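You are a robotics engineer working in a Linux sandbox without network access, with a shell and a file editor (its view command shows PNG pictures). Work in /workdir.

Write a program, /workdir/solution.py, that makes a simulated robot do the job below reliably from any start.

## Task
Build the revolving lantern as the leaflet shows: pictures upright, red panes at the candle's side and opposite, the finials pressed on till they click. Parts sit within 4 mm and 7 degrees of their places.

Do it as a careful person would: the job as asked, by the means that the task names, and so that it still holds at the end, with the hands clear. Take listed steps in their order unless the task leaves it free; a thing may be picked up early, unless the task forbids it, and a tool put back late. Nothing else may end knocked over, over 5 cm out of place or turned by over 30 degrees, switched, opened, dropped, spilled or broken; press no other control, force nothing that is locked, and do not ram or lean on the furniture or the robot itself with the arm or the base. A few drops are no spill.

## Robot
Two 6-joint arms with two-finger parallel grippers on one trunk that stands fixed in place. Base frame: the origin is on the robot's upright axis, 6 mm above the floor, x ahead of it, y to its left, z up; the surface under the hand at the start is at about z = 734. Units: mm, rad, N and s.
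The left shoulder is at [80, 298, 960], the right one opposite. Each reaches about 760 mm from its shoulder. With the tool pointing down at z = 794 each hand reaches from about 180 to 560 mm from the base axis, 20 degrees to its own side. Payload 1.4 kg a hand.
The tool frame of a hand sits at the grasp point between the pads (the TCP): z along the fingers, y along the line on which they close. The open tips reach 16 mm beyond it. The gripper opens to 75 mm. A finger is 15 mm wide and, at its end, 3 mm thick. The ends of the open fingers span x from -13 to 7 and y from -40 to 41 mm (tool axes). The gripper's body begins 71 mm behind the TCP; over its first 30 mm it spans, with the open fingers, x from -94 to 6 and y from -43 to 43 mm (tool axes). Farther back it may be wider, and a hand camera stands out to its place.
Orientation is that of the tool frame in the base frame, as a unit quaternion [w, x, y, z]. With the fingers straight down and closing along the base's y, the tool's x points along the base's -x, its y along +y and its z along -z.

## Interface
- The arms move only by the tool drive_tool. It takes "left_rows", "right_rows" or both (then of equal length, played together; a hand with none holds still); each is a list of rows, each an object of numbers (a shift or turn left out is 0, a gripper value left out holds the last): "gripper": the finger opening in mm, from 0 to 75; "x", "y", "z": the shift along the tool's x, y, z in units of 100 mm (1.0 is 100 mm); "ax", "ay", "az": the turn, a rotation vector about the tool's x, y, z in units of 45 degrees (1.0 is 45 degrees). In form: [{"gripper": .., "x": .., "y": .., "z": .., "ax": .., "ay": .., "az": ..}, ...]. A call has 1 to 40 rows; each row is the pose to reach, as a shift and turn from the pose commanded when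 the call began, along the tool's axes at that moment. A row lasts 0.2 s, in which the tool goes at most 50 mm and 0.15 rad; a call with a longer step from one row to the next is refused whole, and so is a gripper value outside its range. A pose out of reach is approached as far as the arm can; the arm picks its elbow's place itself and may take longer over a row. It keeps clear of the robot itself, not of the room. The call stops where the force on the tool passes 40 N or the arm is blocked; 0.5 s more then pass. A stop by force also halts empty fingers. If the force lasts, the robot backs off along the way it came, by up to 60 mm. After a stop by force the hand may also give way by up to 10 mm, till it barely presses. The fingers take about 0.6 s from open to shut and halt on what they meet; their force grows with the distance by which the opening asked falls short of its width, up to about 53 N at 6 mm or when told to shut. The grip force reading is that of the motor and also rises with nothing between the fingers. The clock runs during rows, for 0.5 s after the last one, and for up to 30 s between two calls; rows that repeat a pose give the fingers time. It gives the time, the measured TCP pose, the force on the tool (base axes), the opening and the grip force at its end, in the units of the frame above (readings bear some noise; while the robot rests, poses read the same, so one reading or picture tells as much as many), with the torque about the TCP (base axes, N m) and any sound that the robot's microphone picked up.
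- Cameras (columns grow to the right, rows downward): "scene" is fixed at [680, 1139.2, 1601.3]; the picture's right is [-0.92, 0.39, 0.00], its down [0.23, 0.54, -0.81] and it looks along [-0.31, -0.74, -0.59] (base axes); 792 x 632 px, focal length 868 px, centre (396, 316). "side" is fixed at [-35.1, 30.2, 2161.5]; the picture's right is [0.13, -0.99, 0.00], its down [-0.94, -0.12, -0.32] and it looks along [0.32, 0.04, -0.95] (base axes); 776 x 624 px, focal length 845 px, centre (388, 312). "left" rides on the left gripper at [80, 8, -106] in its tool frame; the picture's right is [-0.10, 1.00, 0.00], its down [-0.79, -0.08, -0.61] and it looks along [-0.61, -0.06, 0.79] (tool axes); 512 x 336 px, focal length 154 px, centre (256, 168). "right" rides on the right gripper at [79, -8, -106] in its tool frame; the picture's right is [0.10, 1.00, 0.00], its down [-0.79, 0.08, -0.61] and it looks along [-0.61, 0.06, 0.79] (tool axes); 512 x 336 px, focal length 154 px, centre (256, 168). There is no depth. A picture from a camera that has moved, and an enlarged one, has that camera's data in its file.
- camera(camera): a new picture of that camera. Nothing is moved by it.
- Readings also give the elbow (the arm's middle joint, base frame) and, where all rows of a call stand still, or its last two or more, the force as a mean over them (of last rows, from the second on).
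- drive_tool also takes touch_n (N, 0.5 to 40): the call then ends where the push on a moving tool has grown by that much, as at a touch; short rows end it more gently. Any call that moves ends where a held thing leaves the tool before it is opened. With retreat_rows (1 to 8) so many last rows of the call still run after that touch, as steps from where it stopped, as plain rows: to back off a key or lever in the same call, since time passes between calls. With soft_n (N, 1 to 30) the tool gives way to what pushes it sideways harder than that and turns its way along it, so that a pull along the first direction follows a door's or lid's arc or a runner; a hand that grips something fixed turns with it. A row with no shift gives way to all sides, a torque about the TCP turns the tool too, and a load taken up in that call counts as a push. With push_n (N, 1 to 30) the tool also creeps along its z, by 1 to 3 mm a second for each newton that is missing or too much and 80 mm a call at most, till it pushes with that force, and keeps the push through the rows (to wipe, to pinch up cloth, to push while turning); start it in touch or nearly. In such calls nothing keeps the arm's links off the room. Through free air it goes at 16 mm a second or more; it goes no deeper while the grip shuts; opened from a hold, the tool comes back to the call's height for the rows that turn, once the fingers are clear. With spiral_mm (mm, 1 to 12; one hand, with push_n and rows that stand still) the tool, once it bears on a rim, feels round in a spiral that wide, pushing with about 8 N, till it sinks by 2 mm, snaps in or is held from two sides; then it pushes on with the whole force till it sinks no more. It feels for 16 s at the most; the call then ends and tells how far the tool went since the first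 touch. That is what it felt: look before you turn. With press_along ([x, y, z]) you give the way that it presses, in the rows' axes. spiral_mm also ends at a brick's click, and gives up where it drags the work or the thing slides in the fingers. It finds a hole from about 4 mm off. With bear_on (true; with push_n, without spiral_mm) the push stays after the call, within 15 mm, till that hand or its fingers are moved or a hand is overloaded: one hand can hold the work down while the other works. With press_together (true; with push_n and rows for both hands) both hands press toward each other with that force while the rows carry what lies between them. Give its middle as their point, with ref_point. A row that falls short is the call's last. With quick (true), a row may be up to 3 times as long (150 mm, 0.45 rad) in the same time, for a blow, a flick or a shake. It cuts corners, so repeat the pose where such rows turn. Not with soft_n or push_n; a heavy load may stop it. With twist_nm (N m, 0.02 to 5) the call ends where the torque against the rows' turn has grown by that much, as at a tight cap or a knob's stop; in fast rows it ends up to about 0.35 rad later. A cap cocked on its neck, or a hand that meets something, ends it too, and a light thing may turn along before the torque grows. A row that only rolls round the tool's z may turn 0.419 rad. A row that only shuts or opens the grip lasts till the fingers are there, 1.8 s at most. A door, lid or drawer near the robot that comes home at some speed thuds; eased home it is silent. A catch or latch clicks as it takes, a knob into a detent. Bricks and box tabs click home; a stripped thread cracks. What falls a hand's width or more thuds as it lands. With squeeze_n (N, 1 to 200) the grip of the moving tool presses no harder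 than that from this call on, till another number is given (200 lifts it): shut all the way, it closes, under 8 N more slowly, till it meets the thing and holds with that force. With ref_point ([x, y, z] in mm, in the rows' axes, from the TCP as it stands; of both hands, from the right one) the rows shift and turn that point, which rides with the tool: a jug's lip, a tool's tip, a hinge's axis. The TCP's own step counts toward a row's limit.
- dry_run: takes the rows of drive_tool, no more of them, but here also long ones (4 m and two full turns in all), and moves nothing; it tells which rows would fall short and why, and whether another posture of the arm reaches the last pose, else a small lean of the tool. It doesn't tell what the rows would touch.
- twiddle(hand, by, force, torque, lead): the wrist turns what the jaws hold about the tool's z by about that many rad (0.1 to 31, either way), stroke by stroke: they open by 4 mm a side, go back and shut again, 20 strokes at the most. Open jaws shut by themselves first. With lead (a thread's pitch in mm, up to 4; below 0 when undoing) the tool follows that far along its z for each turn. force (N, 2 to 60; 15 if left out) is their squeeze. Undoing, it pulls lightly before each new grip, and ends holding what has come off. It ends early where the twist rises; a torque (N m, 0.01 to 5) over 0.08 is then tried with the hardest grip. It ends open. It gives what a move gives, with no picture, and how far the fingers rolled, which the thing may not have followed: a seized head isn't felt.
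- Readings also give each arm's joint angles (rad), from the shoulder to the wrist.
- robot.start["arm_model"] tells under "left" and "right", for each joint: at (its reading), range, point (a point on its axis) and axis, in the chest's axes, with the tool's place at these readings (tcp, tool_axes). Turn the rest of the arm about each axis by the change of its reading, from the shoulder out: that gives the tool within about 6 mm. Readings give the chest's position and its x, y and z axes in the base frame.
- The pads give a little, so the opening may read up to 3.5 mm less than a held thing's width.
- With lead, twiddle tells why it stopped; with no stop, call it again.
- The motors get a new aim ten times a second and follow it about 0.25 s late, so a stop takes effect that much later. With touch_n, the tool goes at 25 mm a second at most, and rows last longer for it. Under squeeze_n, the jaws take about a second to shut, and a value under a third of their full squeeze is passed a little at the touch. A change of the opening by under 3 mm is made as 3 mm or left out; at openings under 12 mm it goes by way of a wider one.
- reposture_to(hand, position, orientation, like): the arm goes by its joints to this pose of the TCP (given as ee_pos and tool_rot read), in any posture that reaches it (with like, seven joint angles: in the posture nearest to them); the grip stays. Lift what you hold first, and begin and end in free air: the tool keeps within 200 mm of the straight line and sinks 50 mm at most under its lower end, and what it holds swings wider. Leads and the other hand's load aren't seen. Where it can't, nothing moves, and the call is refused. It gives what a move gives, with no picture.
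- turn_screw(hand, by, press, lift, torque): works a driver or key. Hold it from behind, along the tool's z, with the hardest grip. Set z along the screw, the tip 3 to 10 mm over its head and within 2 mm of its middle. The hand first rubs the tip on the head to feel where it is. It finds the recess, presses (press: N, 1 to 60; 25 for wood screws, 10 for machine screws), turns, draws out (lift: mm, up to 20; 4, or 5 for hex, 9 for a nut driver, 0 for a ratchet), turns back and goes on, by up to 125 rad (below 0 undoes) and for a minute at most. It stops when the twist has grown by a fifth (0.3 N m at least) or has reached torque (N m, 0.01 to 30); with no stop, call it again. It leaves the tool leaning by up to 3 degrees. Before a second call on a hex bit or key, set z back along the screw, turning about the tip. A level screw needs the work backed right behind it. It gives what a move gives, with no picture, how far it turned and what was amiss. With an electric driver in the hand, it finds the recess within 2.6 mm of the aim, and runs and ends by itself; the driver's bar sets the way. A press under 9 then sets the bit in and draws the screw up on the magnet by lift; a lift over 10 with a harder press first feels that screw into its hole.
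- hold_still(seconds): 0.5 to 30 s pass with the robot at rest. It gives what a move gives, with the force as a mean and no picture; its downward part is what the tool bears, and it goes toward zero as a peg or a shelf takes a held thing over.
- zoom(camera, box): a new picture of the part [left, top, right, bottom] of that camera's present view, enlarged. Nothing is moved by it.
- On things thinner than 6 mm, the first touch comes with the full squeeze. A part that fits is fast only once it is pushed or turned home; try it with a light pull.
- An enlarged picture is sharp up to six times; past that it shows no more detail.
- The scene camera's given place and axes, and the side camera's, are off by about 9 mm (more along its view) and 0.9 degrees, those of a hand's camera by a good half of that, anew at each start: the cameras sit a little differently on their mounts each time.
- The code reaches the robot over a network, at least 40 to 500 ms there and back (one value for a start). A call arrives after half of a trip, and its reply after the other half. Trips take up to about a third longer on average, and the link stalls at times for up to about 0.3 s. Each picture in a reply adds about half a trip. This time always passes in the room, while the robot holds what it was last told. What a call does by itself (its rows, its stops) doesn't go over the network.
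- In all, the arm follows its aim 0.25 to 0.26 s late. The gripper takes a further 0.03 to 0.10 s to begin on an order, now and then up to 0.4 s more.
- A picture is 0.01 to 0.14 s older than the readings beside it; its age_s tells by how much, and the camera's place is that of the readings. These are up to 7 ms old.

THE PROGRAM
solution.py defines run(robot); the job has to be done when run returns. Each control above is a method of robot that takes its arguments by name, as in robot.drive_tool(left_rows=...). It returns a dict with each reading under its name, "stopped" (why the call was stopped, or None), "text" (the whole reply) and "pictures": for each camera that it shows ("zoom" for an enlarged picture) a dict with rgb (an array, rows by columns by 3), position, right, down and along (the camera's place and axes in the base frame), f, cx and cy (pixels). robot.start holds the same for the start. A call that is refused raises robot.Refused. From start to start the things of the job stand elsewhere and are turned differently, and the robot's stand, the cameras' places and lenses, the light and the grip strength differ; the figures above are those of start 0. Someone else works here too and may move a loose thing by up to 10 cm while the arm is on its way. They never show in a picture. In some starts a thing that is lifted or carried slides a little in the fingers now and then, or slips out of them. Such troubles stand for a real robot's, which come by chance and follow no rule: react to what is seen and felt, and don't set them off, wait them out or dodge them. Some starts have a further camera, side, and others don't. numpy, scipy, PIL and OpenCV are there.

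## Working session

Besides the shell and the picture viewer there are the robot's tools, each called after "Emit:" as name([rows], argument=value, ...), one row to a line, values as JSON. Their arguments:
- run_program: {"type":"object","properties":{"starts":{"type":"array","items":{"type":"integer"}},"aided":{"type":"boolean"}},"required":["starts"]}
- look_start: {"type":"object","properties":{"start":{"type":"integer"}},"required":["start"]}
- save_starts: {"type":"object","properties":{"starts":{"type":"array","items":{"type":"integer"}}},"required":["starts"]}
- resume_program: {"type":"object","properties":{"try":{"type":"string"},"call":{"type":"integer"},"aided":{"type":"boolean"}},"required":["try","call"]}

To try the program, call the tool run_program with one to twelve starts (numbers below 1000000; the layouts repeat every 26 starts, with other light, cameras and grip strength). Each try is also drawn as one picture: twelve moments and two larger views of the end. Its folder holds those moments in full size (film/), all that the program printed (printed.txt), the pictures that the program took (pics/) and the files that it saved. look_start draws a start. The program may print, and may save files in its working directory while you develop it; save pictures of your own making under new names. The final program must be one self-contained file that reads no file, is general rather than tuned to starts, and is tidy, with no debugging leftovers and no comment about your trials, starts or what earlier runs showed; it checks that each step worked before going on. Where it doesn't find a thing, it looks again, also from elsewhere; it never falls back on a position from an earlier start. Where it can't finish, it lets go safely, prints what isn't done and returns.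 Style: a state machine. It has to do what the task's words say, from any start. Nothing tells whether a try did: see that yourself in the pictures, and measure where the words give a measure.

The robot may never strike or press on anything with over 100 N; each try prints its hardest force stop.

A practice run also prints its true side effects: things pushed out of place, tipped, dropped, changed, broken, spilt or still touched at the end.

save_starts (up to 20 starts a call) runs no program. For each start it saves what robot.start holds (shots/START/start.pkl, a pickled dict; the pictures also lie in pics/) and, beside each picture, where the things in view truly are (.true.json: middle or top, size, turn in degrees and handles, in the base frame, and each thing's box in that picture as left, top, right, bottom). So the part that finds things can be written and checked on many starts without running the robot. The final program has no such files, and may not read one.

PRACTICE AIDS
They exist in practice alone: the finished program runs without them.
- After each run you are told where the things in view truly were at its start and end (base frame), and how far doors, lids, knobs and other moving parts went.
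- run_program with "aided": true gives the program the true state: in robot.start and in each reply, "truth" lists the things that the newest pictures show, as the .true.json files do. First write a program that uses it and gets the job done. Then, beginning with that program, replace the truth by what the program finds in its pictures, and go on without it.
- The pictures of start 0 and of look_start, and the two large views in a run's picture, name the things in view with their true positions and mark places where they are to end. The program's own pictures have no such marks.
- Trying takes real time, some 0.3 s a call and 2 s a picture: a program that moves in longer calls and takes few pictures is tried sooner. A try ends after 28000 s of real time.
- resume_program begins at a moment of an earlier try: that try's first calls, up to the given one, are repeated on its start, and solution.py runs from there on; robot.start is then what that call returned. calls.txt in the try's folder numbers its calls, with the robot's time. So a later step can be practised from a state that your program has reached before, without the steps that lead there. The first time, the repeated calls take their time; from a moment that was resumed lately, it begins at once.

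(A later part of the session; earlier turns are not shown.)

```bash
cd /workdir && cat src/70_work.py
```

```text
# ---------------------------------------------------------------- skills

WEIGHTS = {"base": 3.0, "candle": 0.15, "spindle": 0.6, "vane wheel": 0.15, "post": 0.35, "pane": 0.4,
           "top frame": 0.9, "finial": 0.35}


class Worker:
    """The moves that the job is made of. Each checks its outcome and raises Trouble if it is wrong."""

    def __init__(self, scene):
        self.scene, self.planner = scene, Planner(scene)

    def travel(self, arm, goal, opening=None):
        widest = max(arm.opening, opening or 0)
        try:
            corners = self.planner.way(arm, goal, widest)
        except Trouble:
            arm.other.glide(self.planner.way(arm.other, self.rest(arm.other), arm.other.opening))
            corners = self.planner.way(arm, goal, widest, 10)
        arm.glide(corners, opening)

    @staticmethod
    def rest(arm):
        """The posture in which an arm is high and swung out of every camera's way."""
        return np.array([1.35 * np.sign(arm.linkage.root[1]), -0.1, 1.35, 1.5, 0, 0])

    def park(self, *arms):
        for arm in arms:
            if norm(arm.q - self.rest(arm)) > 0.2:
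                self.travel(arm, self.rest(arm))

    def make_room(self, arm, postures):
        """Sends the other arm away if it is near these postures."""
        balls = self.planner.all_balls
        if ball_gap(balls(arm, postures), balls(arm.other, arm.other.q)).min() < 45:
            self.park(arm.other)

    def view(self, arm, things, **options):
        """Takes an arm's camera to where it sees the things, and looks at them."""
        points = np.vstack([moved(thing.world(), thing.shape.balls)[::4, :3] for thing in things])
        self.travel(arm, self.planner.viewpoint(arm, points, things, **options))
        return self.scene.look(arm.camera, things)

    def relocate(self, camera, thing):
        """Makes sure where a thing is before the fingers go down to it."""
        scene, before = self.scene, thing.world()
        if thing.name == "finial" and thing.parent is scene.table:
            spot = shift(*thing.middle()[:2], scene.table_z())
            found = scene.identify(camera, thing, spot @ turn("z", yaw_of(before)) @ thing.rests)
        else:
            carriers = [thing.parent] if isinstance(thing.parent, Thing) else []
            scene.unsettle(thing, 0.2)
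            found = scene.look(camera, [*carriers, thing], thing.corners(), 40)[-1]
        if not found:
            (thing.parent if thing.parent in (scene.post_rack, scene.pane_rack) else thing).lost = True
            raise Trouble(f"the {thing.name} is not where it was")
        change = to_step(inv(before) @ thing.world())
        if norm(change[:3]) > 20 or norm(change[3:]) > 0.25:
            raise Trouble(f"the {thing.name} lies otherwise than planned for")

    def approach(self, plan):
        """Brings the fingers over a thing, looks at it, and goes down to the grip."""
        arm, thing, how = plan.arm, plan.thing, plan.how

        def tool(height):
            return shift(z=height) @ thing.world() @ plan.grip

        postures = arm.solve(tool(np.array([how.lift, 0])))
        self.make_room(arm, postures)
        self.travel(arm, postures[0], how.width + how.gap)
        self.relocate(arm.camera, thing)
        bias = np.zeros(6)
        for top, bottom in (how.lift, how.lift - 18), (how.lift - 6, 3), (18, 0), (18, 0), (18, 0):
            arm.stroke(*tool(np.array([top, bottom])) @ from_step(-bias), 0.5)
            miss = to_step(inv(tool(bottom)) @ arm.tool())
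            bias += 0.6 * miss
            if bottom == 0 and norm(miss[:3]) < 2:
                break

    def grasp(self, plan):
        arm, thing, how = plan.arm, plan.thing, plan.how
        self.approach(plan)
        arm.grip(0)
        if not how.width - 4.5 < arm.opening < how.width + 4:
            arm.grip(how.width + how.gap)
            raise Trouble(f"the fingers missed the {thing.name}")
        held = inv(arm.tool()) @ thing.world()
        step = to_step(held @ plan.grip) * [1, 0, 1, 0, 1, 0]
        thing.put(arm.hand, arm.tool() @ from_step(step) @ inv(plan.grip), spread([2, 1, 2], 0.04), arm.tool())
        arm.held, arm.held_width = thing, arm.opening

    def pick(self, plan):
        self.grasp(plan)
        plan.arm.load = WEIGHTS[plan.thing.name]
        plan.arm.line(shift(z=plan.how.lift) @ plan.arm.tool(), 7)
        self.check_grip(plan.arm)

    def check_grip(self, arm):
        thing = arm.held
        self.scene.unsettle(thing, 0.3)
        if arm.opening < arm.held_width - 2.5 or self.scene.look(arm.camera, [thing]) == [False]:
            raise Trouble(f"the {thing.name} is not in the fingers as it was taken")

    def carry(self, arm, seat):
        """Brings the held thing over a seat, with the other hand's camera watching. Returns its turn there."""
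        plan = self.planner.onward(arm, seat)
        if plan is None:
            raise Trouble(f"the {arm.held.name} can't get to {seat.name} as it is held")
        goal = seat.where() @ plan.turn
        postures = arm.solve(shift(z=[seat.depth, seat.spare, seat.depth + HOVER]) @ goal @ plan.grip)
        if seat.depth:
            balls = arm.held.shape.balls[:, :3]
            lowest = balls[balls[:, 2] < balls[:, 2].min() + 1]
            points = np.vstack([part[np.linspace(0, len(part) - 1, 12).astype(int)] for part in (lowest, balls)])
            points = apply(shift(z=seat.depth) @ goal, points)
            across = points.mean(0) - (arm.tool(postures[0]) @ arm.camera.value)[:3, 3]
            lookout = self.planner.viewpoint(arm.other, points, [arm.held], across, postures)
            self.travel(arm.other, lookout, 75)
            self.travel(arm, postures[-1])
            if norm(arm.other.q - lookout) > 0.1:
                self.travel(arm.other, lookout)
        else:
            self.make_room(arm, postures)
            self.scene.check_table()
        if norm(arm.q - postures[-1]) > 0.1:
            self.travel(arm, postures[-1])
        return plan.turn

    def watch(self, arm, seat, part, cameras):
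        """Looks at a part and what is round its seat; tells whether any camera found the part."""
        scene = self.scene
        places = np.vstack([part.corners(), part.corners() - min(seat.depth, 25) * UP])
        around_it = [thing for thing in scene.family(seat.on) if thing is not part]
        return any([scene.look(camera, [*around_it, part], places)[-1] for camera in cameras])

    def insert(self, arm, seat, spin):
        """Lowers the held part into its seat, in strokes that each make up for the last ones' misses."""
        part, bias, tip = arm.held, np.zeros(6), shift(z=seat.tip)
        cameras = [arm.other.camera, arm.camera] if seat.depth else [arm.camera]

        def tool(height):
            return shift(z=height) @ seat.where() @ spin @ tip @ from_step(-bias) @ inv(part.value @ tip)

        def miss(height):
            return to_step(inv(shift(z=height) @ seat.where() @ spin @ tip) @ part.world() @ tip)

        def height_seen(share):
            self.scene.unsettle(part, share)
            if not self.watch(arm, seat, part, cameras):
                raise Trouble(f"the {part.name} is not seen in the fingers")
            return part.world()[2, 3] - (seat.where() @ spin)[2, 3]

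        height_seen(0.4)
        for number in range(16):
            bottom = seat.depth + (5 if number == 0 else -6)
            arm.stroke(tool(seat.depth + 18), tool(bottom), 0.6)
            error = miss(bottom)
            bias += error * max(0.4, 0.8 / (number + 1)) * [1, 1, number == 0, 1, 1, 1]
            if seat.depth == 0 or height_seen(0.08) < seat.depth - 2.5:
                break
        else:
            raise Trouble(f"the {part.name} does not go into {seat.name}")
        arm.line(tool(seat.spare - 1.5), 5)
        for force in (8, 16, 26, None) if seat.depth and not seat.unsnapped else ():
            if height_seen(0.15) < seat.spare + 1.5:
                break
            if force is None:
                raise Trouble(f"the {part.name} sticks in {seat.name}")
            arm.press(force)

    def release(self, arm, carrier, world, lift):
        """Lets go of the held thing, which is expected to settle at that pose, and rises clear of it."""
        thing = arm.held
        arm.relax()
        arm.grip(arm.held_width + 15)
        arm.held = None
        thing.put(carrier, world, np.zeros(6))
        self.scene.unsettle(thing, 0.3)
        arm.line(shift(z=lift) @ arm.tool(), 7)

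    def deliver(self, arm, seat):
        """Brings what an arm holds into a seat and lets go."""
        spin = self.carry(arm, seat)
        self.insert(arm, seat, spin)
        self.leave(arm, seat, spin)

    def leave(self, arm, seat, spin):
        """Lets go of a part in its seat and checks that it sits there. A snap fit held from above is pressed home first."""
        part = arm.held
        if seat.unsnapped and arm.tool()[2, 2] < -0.83:
            arm.heard = ""
            for force in 14, 22, 29, 36:
                if seat.unsnapped:
                    arm.press(force)
                    seat.unsnapped = "snap" not in arm.heard and "click" not in arm.heard
        self.release(arm, seat.on, shift(z=2 * seat.unsnapped) @ seat.where() @ spin, 36)
        if not self.watch(arm, seat, part, [arm.other.camera, arm.camera] if seat.depth else [arm.camera]):
            part.lost = True
            raise Trouble(f"the {part.name} did not stay at {seat.name}")
        if seat.depth and not seat.holds(part):
            raise Trouble(f"the {part.name} does not sit right at {seat.name}")
        seat.part = part

    def press_home(self, seat):
        """Takes a finial that rests on its peg from above, and presses it home."""
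        plan = self.planner.transfer(seat.part, Seat(seat.name, seat.on, seat.part.world, turned(1)))
        if plan is None:
            raise Trouble(f"no hand reaches the finial on {seat.name}")
        self.grasp(plan)
        self.leave(plan.arm, seat, pose())
        if seat.unsnapped:
            raise Trouble(f"the finial on {seat.name} does not click")

    def drag(self, plan, way):
        """Hooks a thing that is too far to take, and draws it nearer by the vector way."""
        arm, thing = plan.arm, plan.thing
        self.approach(plan)
        arm.line(shift(*way) @ arm.tool(), 6)
        arm.relax()
        arm.line(shift(*-4 * unit(way)) @ arm.tool() @ shift(z=-45), 8)
        thing.put(self.scene.table, shift(*0.6 * way) @ thing.world(), NUDGED)
        if not self.scene.identify(arm.camera, thing, thing.world() @ turn("z", [0, -0.25, 0.25])):
            raise Trouble(f"the {thing.name} is not where it was drawn to")

    def slide(self, plan, way):
        """Grips a thing and slides it over the table, through the poses of a straight way."""
        arm, thing, table = plan.arm, plan.thing, self.scene.table
        self.make_room(arm, arm.solve(way @ plan.grip))
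        self.grasp(plan)
        aim = way[-1] @ inv(thing.value)
        arm.line(aim, 8)
        arm.line(shift(*0.8 * (aim - arm.tool())[:2, 3]) @ aim, 5)
        arm.relax()
        there = inv(table.world()) @ thing.world()
        self.release(arm, table, table.world() @ shift(*there[:2, 3]) @ turn("z", yaw_of(there)), plan.how.lift)
        self.scene.unsettle(thing)
        self.relocate(arm.camera, thing)

    def back_off(self, arm):
        """Checks whether the hand still holds its thing, and lifts it if it is close to anything."""
        if arm.held:
            arm.grip(0)
            if arm.opening < 0.4 * arm.held_width:
                arm.held.lost, arm.held, arm.load = True, None, 0.0
        load = arm.held and (arm.held, arm.held.value)
        if self.planner.clearance(arm, arm.q, arm.opening, load) < 8:
            q, inside = arm.joints(shift(z=np.arange(10, 170, 10)) @ arm.tool())
            q = q[:max(1, np.argmin(np.r_[inside, -1] > 0))]
            arm.follow(q[:np.argmax(np.minimum(self.planner.clearance(arm, q, arm.opening, load), 15)) + 1])
```

```bash
cd /workdir && cat src/80_job.py
```

```text
# ---------------------------------------------------------------- the lantern

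class Lantern:
    """The seats of the parts. Pane k stands between posts k and k + 1; the even ones face the candle's side."""

    def __init__(self, base):
        self.base = base

        def seat(name, turns, *where, **sizes):
            return Seat(name, base, functools.partial(*where), turned(turns), **sizes)

        self.candle = seat("the candle's well", 24, self.on_base, *WELL, 5, depth=15, spare=4)
        self.spindle = seat("the centre hole", 24, self.on_base, 0, 0, 6, depth=14)
        self.wheel = seat("the spindle", 24, self.on_part, self.spindle, 62, depth=41, tip=34)
        self.posts = [seat(f"socket {k + 1}", 4, self.on_base, *CORNERS[k], 6, depth=14) for k in range(4)]
        self.panes = [seat(f"side {k + 1}", 2, self.between_posts, k, depth=124) for k in range(4)]
        self.frame = seat("the pegs", 4, self.on_pegs, depth=23)
        self.finials = [seat(f"peg {k + 1}", 24, self.on_part, self.posts[k], 149, depth=12, unsnapped=True)
                        for k in range(4)]

    def seats(self):
        return [self.candle, self.spindle, self.wheel, *self.posts, *self.panes, self.frame, *self.finials]

    def on_base(self, x, y, z):
        return self.base.world() @ shift(x, y, z)

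    def on_part(self, seat, height):
        return self.base.world() @ seat.part.value @ shift(z=height)

    def between_posts(self, k):
        posts = np.array([self.posts[(k + i) % 4].part.world() for i in (0, 1)])
        tops, up = apply(posts, 138 * UP), unit(posts[:, :3, 2].sum(0))
        normal = unit(np.cross(up, tops[0] - tops[1]))
        return pose(np.transpose([np.cross(normal, up), normal, up]), tops.mean(0) - 124 * up)

    def on_pegs(self):
        pegs = np.array([apply(seat.part.value, 160 * UP)[:2] for seat in self.posts]) @ [1, 1j]
        twist = np.angle((pegs / (CORNERS @ [1, 1j])).sum())
        return self.base.world() @ shift(pegs.mean().real, pegs.mean().imag, 144.5) @ turn("z", twist)


# ---------------------------------------------------------------- the job

EASY = 5.0      # a transfer that costs more is strained or crowded, and worth some preparing
RACK_RIM = np.c_[round_rectangle(52, 62, 8), np.full(16, 10)]


class State(enum.Enum):
    SURVEY = enum.auto()
    CALIBRATE = enum.auto()
    SEARCH = enum.auto()
    CHOOSE_SITE = enum.auto()
    CLEAR_SITE = enum.auto()
    PLACE_BASE = enum.auto()
    FIT_CANDLE = enum.auto()
    FIT_SPINDLE = enum.auto()
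    FIT_WHEEL = enum.auto()
    FIT_POSTS = enum.auto()
    SORT_PANES = enum.auto()
    FIT_PANES = enum.auto()
    PULL_RACK = enum.auto()
    RETURN_RACK = enum.auto()
    FIT_FRAME = enum.auto()
    FIT_FINIALS = enum.auto()
    PRESS_FINIAL = enum.auto()
    INSPECT = enum.auto()
    RECOVER = enum.auto()
    GIVE_UP = enum.auto()
    DONE = enum.auto()


class Job:
    """The state machine. Each state is the method of its name, which returns the next state."""

    def __init__(self, robot):
        self.robot, self.scene = robot, Scene(robot)
        self.worker = Worker(self.scene)
        self.planner, self.lantern = self.worker.planner, Lantern(self.scene.base)
        self.state = self.due = State.SURVEY
        self.steps = self.troubles = self.drags = 0
        self.site = self.table_top = self.rack_home = self.red_panes = None
        self.rack_returned = False

    def run(self):
        while self.state is not State.DONE:
            self.step()

    def step(self):
        """Runs one state. After trouble it is run again, by way of RECOVER and SEARCH."""
        state = self.state
        try:
            self.state = getattr(self, state.name.lower())()
        except (Trouble, self.robot.Refused) as trouble:
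            print(f"{state.name}: {trouble}")
            self.troubles += 1
            self.state = State.RECOVER
        else:
            if state not in (State.RECOVER, State.SEARCH):
                self.troubles, self.due = 0, self.state
        self.steps += 1
        if self.state is not State.DONE and (self.troubles > 5 or self.steps > 250):
            self.state = State.GIVE_UP

    # ------------------------------------------------------------ finding things

    def lost(self):
        return [thing for thing in self.scene.things if thing.lost and thing.rests is not None]

    def search_with(self, camera):
        view = camera.take()
        self.scene.balance(view)
        for thing in self.lost():
            self.scene.find(view, thing)

    def survey(self):
        self.worker.park(*self.scene.arms)
        for camera in self.scene.fixed:
            self.search_with(camera)
        if self.scene.base.lost:
            raise Trouble("the base is not found")
        return State.CALIBRATE

    def calibrate(self):
        scene = self.scene
        for arm in sorted(scene.arms, key=lambda a: norm(a.linkage.root - scene.base.middle())):
            good = 0
            for number in range(9):
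                good += self.worker.view(arm, [scene.base], roll=0.3 + 0.35 * min(number, 4), margin=50)[0] or 0
                if number == 0:
                    scene.balance(arm.camera.take())
                    scene.look_at_fingers(arm)
                if good == 5:
                    break
            else:
                raise Trouble(f"the {arm.side} camera does not find the base")
            self.worker.park(arm)
        return State.CHOOSE_SITE

    def search(self):
        """Looks for lost things with the fixed cameras, then with the hands' cameras from place to place."""
        scene = self.scene
        for camera in scene.fixed:
            if self.lost():
                self.worker.park(*scene.arms)
                self.search_with(camera)
        for x, y in zip(*grid([350, 520], [0, -220, 220, -420, 420])):
            if set(self.lost()) - {scene.leaflet}:
                arm = min(scene.arms, key=lambda a: abs(a.linkage.root[1] - y) + 1000 * bool(a.held))
                spots = around(80) + [x, y, scene.table_z() + 10]
                self.worker.travel(arm, self.planner.viewpoint(arm, spots, distance=350, margin=60))
                self.search_with(arm.camera)
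        if set(self.lost()) - {scene.leaflet}:
            raise Trouble("not found: " + ", ".join(thing.name for thing in self.lost()))
        return self.due

    # ------------------------------------------------------------ moving things about

    def loose(self):
        scene = self.scene
        return [thing for thing in (scene.wheel, scene.candle, scene.frame, *scene.finials) if thing.parent is scene.table]

    def inside_table(self, places):
        """How far places are within the outline of all that first stood on the table."""
        return -(places[..., :2] @ self.table_top[:, :2].T + self.table_top[:, 2]).max(-1)

    def free_spots(self, thing, zone=None):
        """A seat on the table: places outside a zone of balls where a thing is in nobody's way."""
        scene, here = self.scene, inv(self.scene.table.world()) @ thing.world()
        if thing.parent is not scene.table:
            here = thing.rests[np.argmax(thing.rests[:, 2, :3] @ here[2, :3])]
        x, y = grid(np.arange(220, 600, 12), np.arange(-560, 600, 12))
        middle = apply(here, thing.shape.middle)
        radius = norm((apply(here, thing.shape.corners) - middle)[:, :2]).max()
        balls = np.c_[x, y, 0 * x + scene.table_z(), 0 * x + radius][:, None]
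        room = np.minimum(self.planner.gap(balls, [thing], table=1000), scene.outline.gap(balls))
        if zone is not None:
            room = np.minimum(room, (cdist(balls[:, 0, :2], zone[:, :2]) - zone[:, 3]).min(1) - radius)
        inside = self.inside_table(balls[:, 0]) - 0.4 * radius
        costs = 4 * ramp(room + radius / 4, 60, 20) + 2 * ramp(inside, 25, 0) + norm(balls[:, 0, :3] - thing.middle()) / 400
        left, best = np.flatnonzero((room + radius / 4 > 22) & (inside > 0)), []
        while len(left) and len(best) < 40:
            best.append(left[costs[left].argmin()])
            left = left[np.hypot(x[left] - x[best[-1]], y[left] - y[best[-1]]) > 40]
        spot, angle = grid(np.array(best, int), ALL_WAYS[::2])
        turns = shift(x[spot], y[spot]) @ turn("z", angle) @ shift(*-middle[:2]) @ here
        return Seat("a free spot", scene.table, scene.table.world, turns, costs[spot])

    def lay_down(self, thing, zone=None, seat=None, most=np.inf):
        """Moves a thing to a free spot, from which it can be brought to a seat at less than some cost."""
        spots = self.free_spots(thing, zone)
        if thing.name == "finial":
            seat = seat or Seat("a peg", self.scene.outline, self.scene.outline.world, shift(56, 56, 155) @ turned(24))
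        if seat:
            with supposed([self.scene.outline], there=thing.name == "finial"):
                onward = self.planner.prospects(thing, spots.goals(), seat)
            spots.costs = spots.costs + np.where(onward < most, 2 * onward, np.inf)
        return self.bring([thing], spots)

    def set_aside(self, zone, margin):
        """Moves one loose thing away from a zone of balls; tells whether there was any."""
        things = [thing for thing in self.loose() if thing.gap(zone) < margin]
        if things and not any(self.lay_down(thing, zone) for thing in things):
            raise Trouble(f"the {things[0].name} can't be moved out of the way")
        return bool(things)

    def bring(self, things, seat, most=np.inf):
        """Brings the handiest of the things to a seat, unless that costs too much; tells whether it did."""
        arm = next((arm for arm in self.scene.arms if arm.held in things), None)
        if arm is None:
            plan = cheapest(self.planner.transfer(thing, seat) for thing in things)
            if plan is None or plan.cost > most:
                return False
            arm = plan.arm
            self.scene.check_table()
            self.worker.pick(plan)
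        self.worker.deliver(arm, seat)
        return True

    def unused(self, things):
        return [thing for thing in things if all(seat.part is not thing for seat in self.lantern.seats())]

    def fit(self, things, *seats):
        """Brings one of the things to one of the seats, by way of the table if need be."""
        things = self.unused(things)
        if any(self.bring(things, seat, EASY) for seat in seats):
            return
        any(self.lay_down(thing, seat=seats[0], most=most)
            for most in (EASY - 1, np.inf) for thing in things if not isinstance(thing.parent, Thing))
        if not any(self.bring(things, seat, most) for most in (EASY, np.inf) for seat in seats):
            raise Trouble(f"no {things[0].name} can be brought to {seats[0].name}")

    def draw_nearer(self, thing):
        """Hooks the base or the pane rack and draws it a little toward an arm, or first clears its way."""
        arm, how = self.nearest_arm(thing), hooking(thing)
        costs = self.planner.grip_costs(arm, thing, how)
        way = 60 * unit((arm.linkage.root - thing.middle()) * [1, 1, 0])
        if not np.isfinite(costs.min()) or self.drags == 5:
            raise Trouble(f"the {thing.name} is out of reach")
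        if not self.set_aside(moved(shift(*0.7 * way) @ thing.world(), thing.shape.balls), 5):
            self.drags += 1
            self.worker.drag(Transfer(costs.min(), arm, thing, how, how.grips[costs.argmin()], pose()), way)

    def choose_site(self):
        """Finds a place for the base that both arms reach, clear of the racks."""
        self.search()
        scene = self.scene
        on_table = [thing for thing in scene.known() if thing.parent is scene.table]
        self.table_top = ConvexHull(np.vstack([thing.corners()[:, :2] for thing in on_table])).equations
        x, y = grid(np.arange(320, 470, 10), np.arange(-60, 120, 10))
        sites = shift(x, y)
        balls = moved(scene.table.world() @ sites, scene.base.shape.balls)
        room = self.planner.gap(balls, [scene.base, *self.loose()], table=1000)
        costs = ((x - 365) / 60) ** 2 + (y / 70) ** 2 + 12 * ramp(room, 70, 10) ** 2
        costs += 0.5 * sum(thing.gap(balls) < 22 for thing in self.loose())
        best = costs.argmin()
        angle, quarter = grid([0, -0.1, 0.1], SQUARE_WAYS)
        self.site = Seat("the site", scene.table, scene.table.world, sites[best] @ turn("z", angle + quarter), 10 * np.abs(angle))
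        scene.outline.parent, scene.outline.value = scene.table, sites[best]
        return State.CLEAR_SITE

    def clear_site(self):
        """Moves what lies on the site, and finials that the lantern would keep the hands from."""
        scene = self.scene
        if self.set_aside(moved(scene.outline.world(), scene.base.shape.balls), 18):
            return State.CLEAR_SITE
        for finial in scene.finials:
            with supposed([scene.outline], there=True), supposed([scene.base, scene.spindle, *scene.posts], there=False):
                cost = min(self.planner.grip_costs(arm, finial, handling(finial)).min() for arm in scene.arms)
            if cost > EASY - 1 and self.lay_down(finial, most=EASY - 1):
                return State.CLEAR_SITE
        return State.PLACE_BASE

    def place_base(self):
        if self.bring([self.scene.base], self.site):
            return State.FIT_CANDLE
        self.draw_nearer(self.scene.base)
        return State.PLACE_BASE

    # ------------------------------------------------------------ the leaflet's steps

    def fit_candle(self):
        self.fit([self.scene.candle], self.lantern.candle)
        return State.FIT_SPINDLE

    def fit_spindle(self):
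        self.fit([self.scene.spindle], self.lantern.spindle)
        return State.FIT_WHEEL

    def fit_wheel(self):
        self.fit([self.scene.wheel], self.lantern.wheel)
        return State.FIT_POSTS

    def nearest_arm(self, thing):
        return min(self.scene.arms, key=lambda arm: norm(arm.linkage.root - thing.middle()))

    def open_seats(self, seats, supply):
        """The seats without a part, those first that are farthest from the arm beside the supply."""
        root = self.nearest_arm(supply).linkage.root
        return sorted((seat for seat in seats if not seat.part), key=lambda seat: -norm(seat.where()[:3, 3] - root))

    def fit_posts(self):
        seats = self.open_seats(self.lantern.posts, self.scene.post_rack)
        if not seats:
            return State.SORT_PANES
        self.fit(self.scene.posts, *seats)
        return State.FIT_POSTS

    def sort_panes(self):
        """Looks at the panes in their rack till two of them are clearly the red ones."""
        scene, arm = self.scene, self.nearest_arm(self.scene.pane_rack)
        samples = [[0.5] * 3 for _ in scene.panes]
        for _ in range(5):
            spots = np.vstack([apply(pane.world(), PANE_GROUND[::4]) for pane in scene.panes])
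            self.worker.travel(arm, self.planner.viewpoint(arm, spots, scene.panes, margin=45))
            view = arm.camera.take_of(np.vstack([spots, scene.pane_rack.corners()]), 30)
            if not scene.observe(view, scene.pane_rack):
                scene.pane_rack.lost = True
                raise Trouble("the pane rack is not where it was")
            for pane, sample in zip(scene.panes, samples):
                if scene.observe(view, pane):
                    sample += list(scene.redness(view, pane))
            redness = np.array([np.mean(sample) for sample in samples])
            if np.diff(np.sort(redness))[1] > 0.4:
                self.red_panes = [scene.panes[k] for k in np.argsort(redness)[2:]]
                return State.FIT_PANES
        raise Trouble("the panes' colours are not clear")

    def panes_for(self, seat):
        red = seat in self.lantern.panes[::2]
        return [pane for pane in self.unused(self.scene.panes) if (pane in self.red_panes) == red]

    def fit_panes(self):
        seats = self.open_seats(self.lantern.panes, self.scene.pane_rack)
        if not seats:
            return State.RETURN_RACK
        limits = [EASY] if self.rack_home is None and self.troubles == 0 else [EASY, np.inf]
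        if any(self.bring(self.panes_for(seat), seat, most) for most in limits for seat in seats):
            return State.FIT_PANES
        return State.PULL_RACK

    def plan_slide(self, goals, costs):
        """The best way to slide the pane rack to one of some poses on the table, once loose things are cleared."""
        scene, rack = self.scene, self.scene.pane_rack
        goals, costs = goals[np.argsort(costs)[:160]], np.sort(costs)[:160]
        ways = scene.table.world() @ np.array([between(rack.value, goal, np.linspace(0.2, 1, 7)) for goal in goals])
        zones = moved(ways, RACK_RIM).reshape(len(goals), -1, 4)
        costs += self.planner.crowding(self.planner.gap(zones, scene.family(rack) + self.loose(), table=1000))
        costs += 2 * sum(thing.gap(zones) < 8 for thing in self.loose())
        with supposed(self.loose(), there=False):
            return self.planner.transfer(rack, Seat("the rack's place", scene.table, scene.table.world, goals, costs))

    def slide_rack(self, plan):
        """Slides the pane rack, or first clears its way; tells whether it slid."""
        way = between(plan.thing.world(), self.scene.table.world() @ plan.turn, np.linspace(0, 1, 12))
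        hand = self.planner.all_balls(plan.arm, plan.arm.solve(way @ plan.grip)).reshape(-1, 4)
        hand = hand[hand[:, 2] - hand[:, 3] < self.scene.table_z() + 30]
        if self.set_aside(np.vstack([moved(way[1:], RACK_RIM).reshape(-1, 4), hand]), 6):
            return False
        self.worker.slide(plan, way)
        return True

    def pull_rack(self):
        """Draws the rack nearer, to where the panes that are still in it can be taken."""
        scene, rack = self.scene, self.scene.pane_rack
        if self.rack_home is None:
            self.rack_home = rack.value
        x, y = (self.nearest_arm(rack).linkage.root - rack.middle())[:2]
        way, far, angle = grid(np.arctan2(y, x) + np.linspace(-1, 1, 7), np.arange(25, 330, 20), np.linspace(-0.5, 0.5, 5))
        goals = shift(far * np.cos(way), far * np.sin(way)) @ rack.value @ turn("z", angle)
        costs = far / 100 + np.abs(angle) + np.where(self.inside_table(goals[:, :3, 3]) > 50, 0, np.inf)
        for seat in self.open_seats(self.lantern.panes, rack):
            for pane in self.panes_for(seat):
                if pane.parent is rack:
                    costs += np.minimum(self.planner.prospects(pane, scene.table.world() @ goals @ pane.value, seat), 20) / 2
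        plan = self.plan_slide(goals, costs)
        if plan is None:
            self.draw_nearer(rack)
        return State.FIT_PANES if plan is None or self.slide_rack(plan) else State.PULL_RACK

    def return_rack(self):
        """Slides the rack back to where it stood, or as near to that as the arm reaches."""
        rack = self.scene.pane_rack
        off = np.zeros(6) if self.rack_home is None else to_step(inv(self.rack_home) @ rack.value)
        if norm(off[:2]) < (42 if self.rack_returned else 25) and abs(off[5]) < (0.44 if self.rack_returned else 0.25):
            return State.FIT_FRAME
        way, far, angle = grid(ALL_WAYS[::3], [4, 18, 32], [0, -0.17, 0.17, -0.34, 0.34])
        plan = self.plan_slide(self.rack_home @ shift(far * np.cos(way), far * np.sin(way)) @ turn("z", angle),
                               (far / 18) ** 2 + (angle / 0.2) ** 2)
        if plan is None:
            raise Trouble("the pane rack can't be slid back")
        self.rack_returned = self.slide_rack(plan)
        return State.RETURN_RACK

    def fit_frame(self):
        self.fit([self.scene.frame], self.lantern.frame)
        return State.FIT_FINIALS

    def fit_finials(self):
        seats = sorted((seat for seat in self.lantern.finials if not seat.part), key=lambda seat: -seat.where()[0, 3])
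        if not seats:
            return State.INSPECT
        self.fit(self.scene.finials, *seats)
        return State.PRESS_FINIAL

    def press_finial(self):
        """A finial that lay on its side needs a new grip to be pressed home."""
        for seat in self.lantern.finials:
            if seat.part and seat.unsnapped:
                self.worker.press_home(seat)
        return State.FIT_FINIALS

    def inspect(self):
        """Looks the lantern over from both sides and takes the hands away."""
        for arm in self.scene.arms:
            self.worker.view(arm, self.scene.family(self.scene.base), margin=40)
            self.worker.park(arm)
        self.report()
        return State.DONE

    def report(self):
        for seat in self.lantern.seats():
            if not seat.part:
                print(f"Not done: there is no part at {seat.name}.")
            elif not seat.holds(seat.part):
                print(f"Not done: the {seat.part.name} does not sit right at {seat.name}.")
            elif seat.unsnapped:
                print(f"Not done: the finial on {seat.name} has not clicked.")

    # ------------------------------------------------------------ when something goes wrong

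    def recover(self):
        """Finds out what the hands still hold and lifts them clear."""
        for arm in self.scene.arms:
            self.worker.back_off(arm)
        return State.SEARCH

    def give_up(self):
        self.report()
        return State.DONE


def run(robot):
    Job(robot).run()
```

```bash
cd /workdir && cat src/90_dev.py build.py tmp/ins.sh; cat tmp/o1.txt tmp/o2.txt | cut -c1-220; ps aux | grep sim.py | head
```

```text
# ================================================================ DEV ONLY
import warnings; warnings.filterwarnings('ignore', 'Duplicate')
import io, pickle, time, zipfile, zlib, base64, traceback
np.set_printoptions(linewidth=200, suppress=True, precision=1)
class D: n = 0; t = 0; job = None; robot = None; pic = None; rec = None; text = ''
def log(*a):
    with open('log.txt', 'a') as f: print(D.n, *a, file=f)
def f6(s): return '[%.1f %.1f %.1f|%.0f %.0f %.0f]' % (*s[:3], *(1000 * np.asarray(s[3:])))
def store(name, data):
    with zipfile.ZipFile('rec.zip', 'a') as z: z.writestr(name, data)
def flush():
    if D.rec: store('%04d.pkl' % D.rec['n'], pickle.dumps(D.rec)); D.rec = None
class Proxy:
    def __getattr__(self, k):
        v = getattr(D.robot, k)
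        if k in ('start', 'Refused'): return v
        def call(**kw):
            flush(); r = v(**kw); D.n += 1; D.t = r.get('time_s', D.t)
            if 'truth' in r: D.truth = r['truth']
            if k in ('zoom', 'camera'):
                p = dict(r['pictures']['zoom' if k == 'zoom' else kw['camera']])
                p['rgb'] = cv2.imencode('.jpg', p['rgb'][:, :, ::-1], [1, 90, cv2.IMWRITE_JPEG_SAMPLING_FACTOR, cv2.IMWRITE_JPEG_SAMPLING_FACTOR_444])[1].tobytes()
                D.rec = dict(n=D.n, cam=kw['camera'], pic=p, m=[], truth=r.get('truth'))
            else:
                odd = [l for l in r['text'].split('\n') if not l.startswith(('left', 'right', 'time_s', 'chest'))]
                if odd or r['stopped']: log('TEXT', r['stopped'], odd)
            return r
        return call
def snap(S):
    N = S.belief.nodes
    return dict(v=[(n.value, N.index(n.parent) if getattr(n, 'parent', None) is not None else None, getattr(n, 'lost', None)) for n in N],
                a=[(a.q, a.opening, a.calibration.side_of_play) for a in S.arms])
def hook(cls, name):
    def deco(f):
        old = getattr(cls, name)
        def new(self, *a, **k): return f(old, self, *a, **k)
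        new.__name__ = name; setattr(cls, name, new)
    return deco
def shapes(S): return {t.name: t.shape for t in S.things}
class P(pickle.Pickler):
    def persistent_id(self, o):
        if isinstance(o, Proxy): return 'P'
        if isinstance(o, Shape): return 'S' + [k for k, t in ((t.name, t.shape) for t in D.job.scene.things) if t is o][0]
        if isinstance(o, type) and globals().get(o.__name__) is o: return 'G' + o.__name__
class U(pickle.Unpickler):
    def persistent_load(self, k):
        return Proxy() if k == 'P' else globals()[k[1:]] if k[0] == 'G' else globals()[{'top frame': 'frame', 'vane wheel': 'wheel'}.get(k[1:], k[1:]).replace(' ', '_') + '_shape']()
@hook(Job, 'step')
def _(old, job):
    D.job = job
    if not OFFLINE:
        b = io.BytesIO(); P(b).dump(job); store('ck%04d' % D.n, zlib.compress(b.getvalue()))
    log('== %s t=%.0f cpu=%.0f' % (job.state.name, D.t, time.process_time()))
    if job.state.name == STOP_AT: job.state = State.DONE; return
    old(job)
@hook(Trouble, '__init__')
def _(old, e, *a): log('TROUBLE', *a); old(e, *a)
@hook(Scene, 'match')
def _(old, S, view, node, group=None, bodies=None):
    m = old(S, view, node, group, bodies); name = getattr(node, 'name', 'fingers')
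    m.e = e = dict(name=name, i=S.belief.nodes.index(node), sup=m.support, sur=m.surprise, count=m.count, exp=m.expected, pose=m.pose, cov=m.cov, ok=False, col=None)
    if D.rec:
        D.rec.setdefault('snap', snap(S)); D.rec['white'] = view.camera.white
        if m.count >= 12: D.rec['m'].append(e)
    return m
@hook(Scene, 'accept')
def _(old, S, m, node, *a):
    m.e['ok'] = True; old(S, m, node, *a)
def brief():
    out = {}
    for e in D.rec['m']:
        if e['i'] not in out or e['ok'] or not out[e['i']]['ok'] and e['sup'] > out[e['i']]['sup']: out[e['i']] = e
    return ' '.join('%s%s:%.0f/%.0f/%.1f' % ('' if e['ok'] else '!', e['name'].split()[-1][:4], e['sup'] * 100, e['sur'], norm(e['pose'][:3, 3] - e['exp'][:3, 3])) for e in out.values() if e['count'] >= 20)
@hook(Scene, 'look')
def _(old, S, cam, *a, **k):
    r = old(S, cam, *a, **k); log('  look', cam.name[0], brief()); return r
@hook(Scene, 'identify')
def _(old, S, cam, t, *a, **k):
    r = old(S, cam, t, *a, **k); log('  identify', cam.name, brief(), t.middle()); return r
@hook(Scene, 'look_at_fingers')
def _(old, S, arm):
    old(S, arm); log('  fingers', arm.side, brief(), f6(to_step(inv(arm.told_mount) @ arm.camera.value)))
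def lean(T): return 'lean %.0f' % np.degrees(np.arccos(-T[2, 2]) * -np.sign(T[2, 0]))
@hook(Worker, 'approach')
def _(old, W, plan, *a):
    log('GRASP', plan.thing.name if plan.how.width else 'HOOK', plan.arm.side, plan.thing.middle(), lean(plan.thing.world() @ plan.grip), 'cost %.1f' % plan.cost)
    D.ref = lambda: (plan.thing.world() @ plan.grip, plan.arm.tool(), plan.arm)
    try: return old(W, plan, *a)
    finally: D.ref = None
@hook(Worker, 'insert')
def _(old, W, arm, seat, spin):
    part = arm.held; log('INSERT', part.name, seat.name, (seat.where() @ spin)[:3, 3], lean(arm.tool()), 'q', np.array2string(arm.q, precision=2))
    D.ref = lambda: (seat.where() @ spin @ shift(z=seat.tip), part.world() @ shift(z=seat.tip), arm)
    return old(W, arm, seat, spin)
def err():
    if not getattr(D, 'ref', None): return ''
    G, T, arm = D.ref(); R = turn('z', -arm.q[0])[:3, :3]
    return f6(np.r_[R @ (T[:3, 3] - G[:3, 3]), R @ to_step(T @ inv(G))[3:]])
@hook(Worker, 'watch')
def _(old, W, *a, **k):
    r = old(W, *a, **k); log('  seen', err()); return r
for _name in 'stroke', 'line', 'press', 'grip', 'rub':
    if hasattr(Arm, _name):
        @hook(Arm, _name)
        def _(old, arm, *a, _name=_name, **k):
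            r = old(arm, *a, **k); log(' ', _name, '%.0f' % a[0] if _name in ('press', 'grip') else '', err(), 'F', arm.force, 'open %.1f' % arm.opening); return r
@hook(Arm, 'glide')
def _(old, arm, corners, *a):
    old(arm, corners, *a); log('  glide', arm.side[0], len(corners), arm.tool()[:3, 3].round(), 'off %.0f' % (1000 * np.abs(arm.q - corners[-1]).max()), 'open %.1f' % arm.opening)
def run(robot):
    D.robot = robot
    if CHECKPOINT:
        job = U(io.BytesIO(zlib.decompress(base64.b64decode(CHECKPOINT[1])))).load(); D.n = CHECKPOINT[0]
    else:
        job = Job(Proxy())
        for c in [*job.scene.fixed, *[a.camera for a in job.scene.arms]]: c.whole.rgb = c.whole.light = None
    try:
        exec(PATCH, globals(), dict(job=job)); job.run()
    except Exception: print(traceback.format_exc()[-900:]); log(traceback.format_exc())
    flush(); print('calls', D.n, 't', D.t)
#!/usr/bin/env python3
"""build.py final | dev [STOP_AT] [run-folder call] ; optional tmp/patch.py is exec'd with job"""
import sys,glob,zipfile,base64,os
s=''.join(open(f).read() for f in sorted(glob.glob('src/[1-8][0-9]_*.py')))
a=sys.argv[1:]
if a[0]=='dev':
    ck=None
    if len(a)>2: ck=(int(a[3]),base64.b64encode(zipfile.ZipFile(f'runs/{a[2]}/rec.zip').read('ck%04d'%int(a[3]))).decode())
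    s+=open('src/90_dev.py').read()+'\nOFFLINE=False\nSTOP_AT=%r\nPATCH=%r\nCHECKPOINT=%r\n'%(a[1] if len(a)>1 else '',os.environ.get('PATCH',''),ck)
compile(s,'solution.py','exec'); open('solution.py','w').write(s); print(len(s.split('\n')),'lines')
#!/bin/bash
# compact view of insertions: ins.sh log [from-call]
awk -v a=${2:-0} '$1<a{next} /INSERT/{on=1; printf "\n%s %s %s %s L%s:", $1,$3,$4,$5,gensub(/.*lean (-?[0-9]+).*/,"\\1",1); next} /==|GRASP/{on=0} /TROUBLE|TEXT/{printf " <<%s>>", substr($0,1,150)} on&&/stroke|seen|line|press|rub/{match($0,/\[[^|]*\|/); printf " %s(%s)", substr($2,1,2), substr($0,RSTART+1,RLENGTH-2)}' $1; echo
0 t=955 cpu=35 fiL4 toL0 fiL2 fiR0 fiL2 fiR0 fiR8 fiL1 fiL0 fiR5 fiL1 fiR0  
1 t=958 cpu=34 fiL2 fiL3 fiL8 fiL4 poL3 RACKL2 RACKL0 toL0 fiR2 fiR0 fiL1 fiL0 fiL1 fiR0 fiL1 fiL0  
2 t=1006 cpu=30 fiL4 fiL4 fiL4 poL3 paL3 toL0 RACKL1 RACKL0 toL0 fiL2 fiR0 fiL1 fiL0 fiL1 fiL0 fiR4 fiR1 fiL0  
3 t=944 cpu=32 fiL4 fiL6 fiL5 RACKL3 RACKL0 toL0 fiR1 fiR0 fiL1 fiL0 fiL1 fiL0 fiL1 fiR0  
4 t=879 cpu=30 paL3 toL1 RACKL3 RACKL0 toL0 fiR1 fiR0 fiR4 fiL0 fiR1 fiR0 fiR4 fiR1 fiL0  
13 t=917 cpu=30 fiL4 fiL3 RACKL3 RACKL0 toL0 fiR1 fiR0 fiL1 fiL0 fiL1 fiR0 fiR3 fiL0  
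14 t=912 cpu=28 fiL4 RACKL2 RACKL0 toL0 fiR1 fiR0 fiL1 fiL0 fiR2 fiR0 fiR4 fiR1 fiR0  
15 t=897 cpu=30 fiR3 paL3 RACKL2 RACKL0 toL0 fiR1 fiR0 fiL4 fiL0 fiR3 fiL0 fiR3 fiL1 fiR0  {'the right arm has no free way'}
16 t=836 cpu=29 toL0 fiR1 fiL0 fiL1 fiL0 fiR1 fiL0 fiR4 fiL1 fiL0  
agent     3795  0.0  0.1   5260  4132 ?        S    02:28   0:00 bash tmp/par.sh tmp/sim.py 0 25
agent     3939  0.0  0.0   4320  2668 ?        S    02:31   0:00 grep sim.py
```

```bash
cd /workdir && sleep 280; ./build.py dev; cat tmp/o1.txt tmp/o2.txt | grep -v "R0  $\|L0  $" | cut -c1-260
```

```text
2385 lines
7 t=977 cpu=36 fiL3 fiR5 paL4 RACKL2 RACKL0 toL0 fiL2 fiR0 fiL1 fiL0 fiR4 fiL0 fiR5 fiL1 fiL0  {'the left arm has no free way'}
15 t=897 cpu=30 fiR3 paL3 RACKL2 RACKL0 toL0 fiR1 fiR0 fiL4 fiL0 fiR3 fiL0 fiR3 fiL1 fiR0  {'the right arm has no free way'}
18 t=796 cpu=34 fiL4 fiL3 poR4 toL0 fiL2 fiR0 fiL1 fiL0 fiL2 fiL0 FAIL {'no finial can be brought to peg 4'}
19 t=932 cpu=32 fiR3 RACKL2 RACKL0 toL0 fiR1 fiR0 fiL1 fiL0 fiR4 fiR1 fiR0 fiR4 fiR1 fiL0  {'the left arm has no free way'}
20 t=956 cpu=34 fiR3 fiL5 HOL2 RACKL3 RACKL1 toL0 fiR1 fiR0 fiL1 fiL0 fiR1 fiL0 fiR4 fiL1 fiR0  {'the left arm has no free way'}
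```

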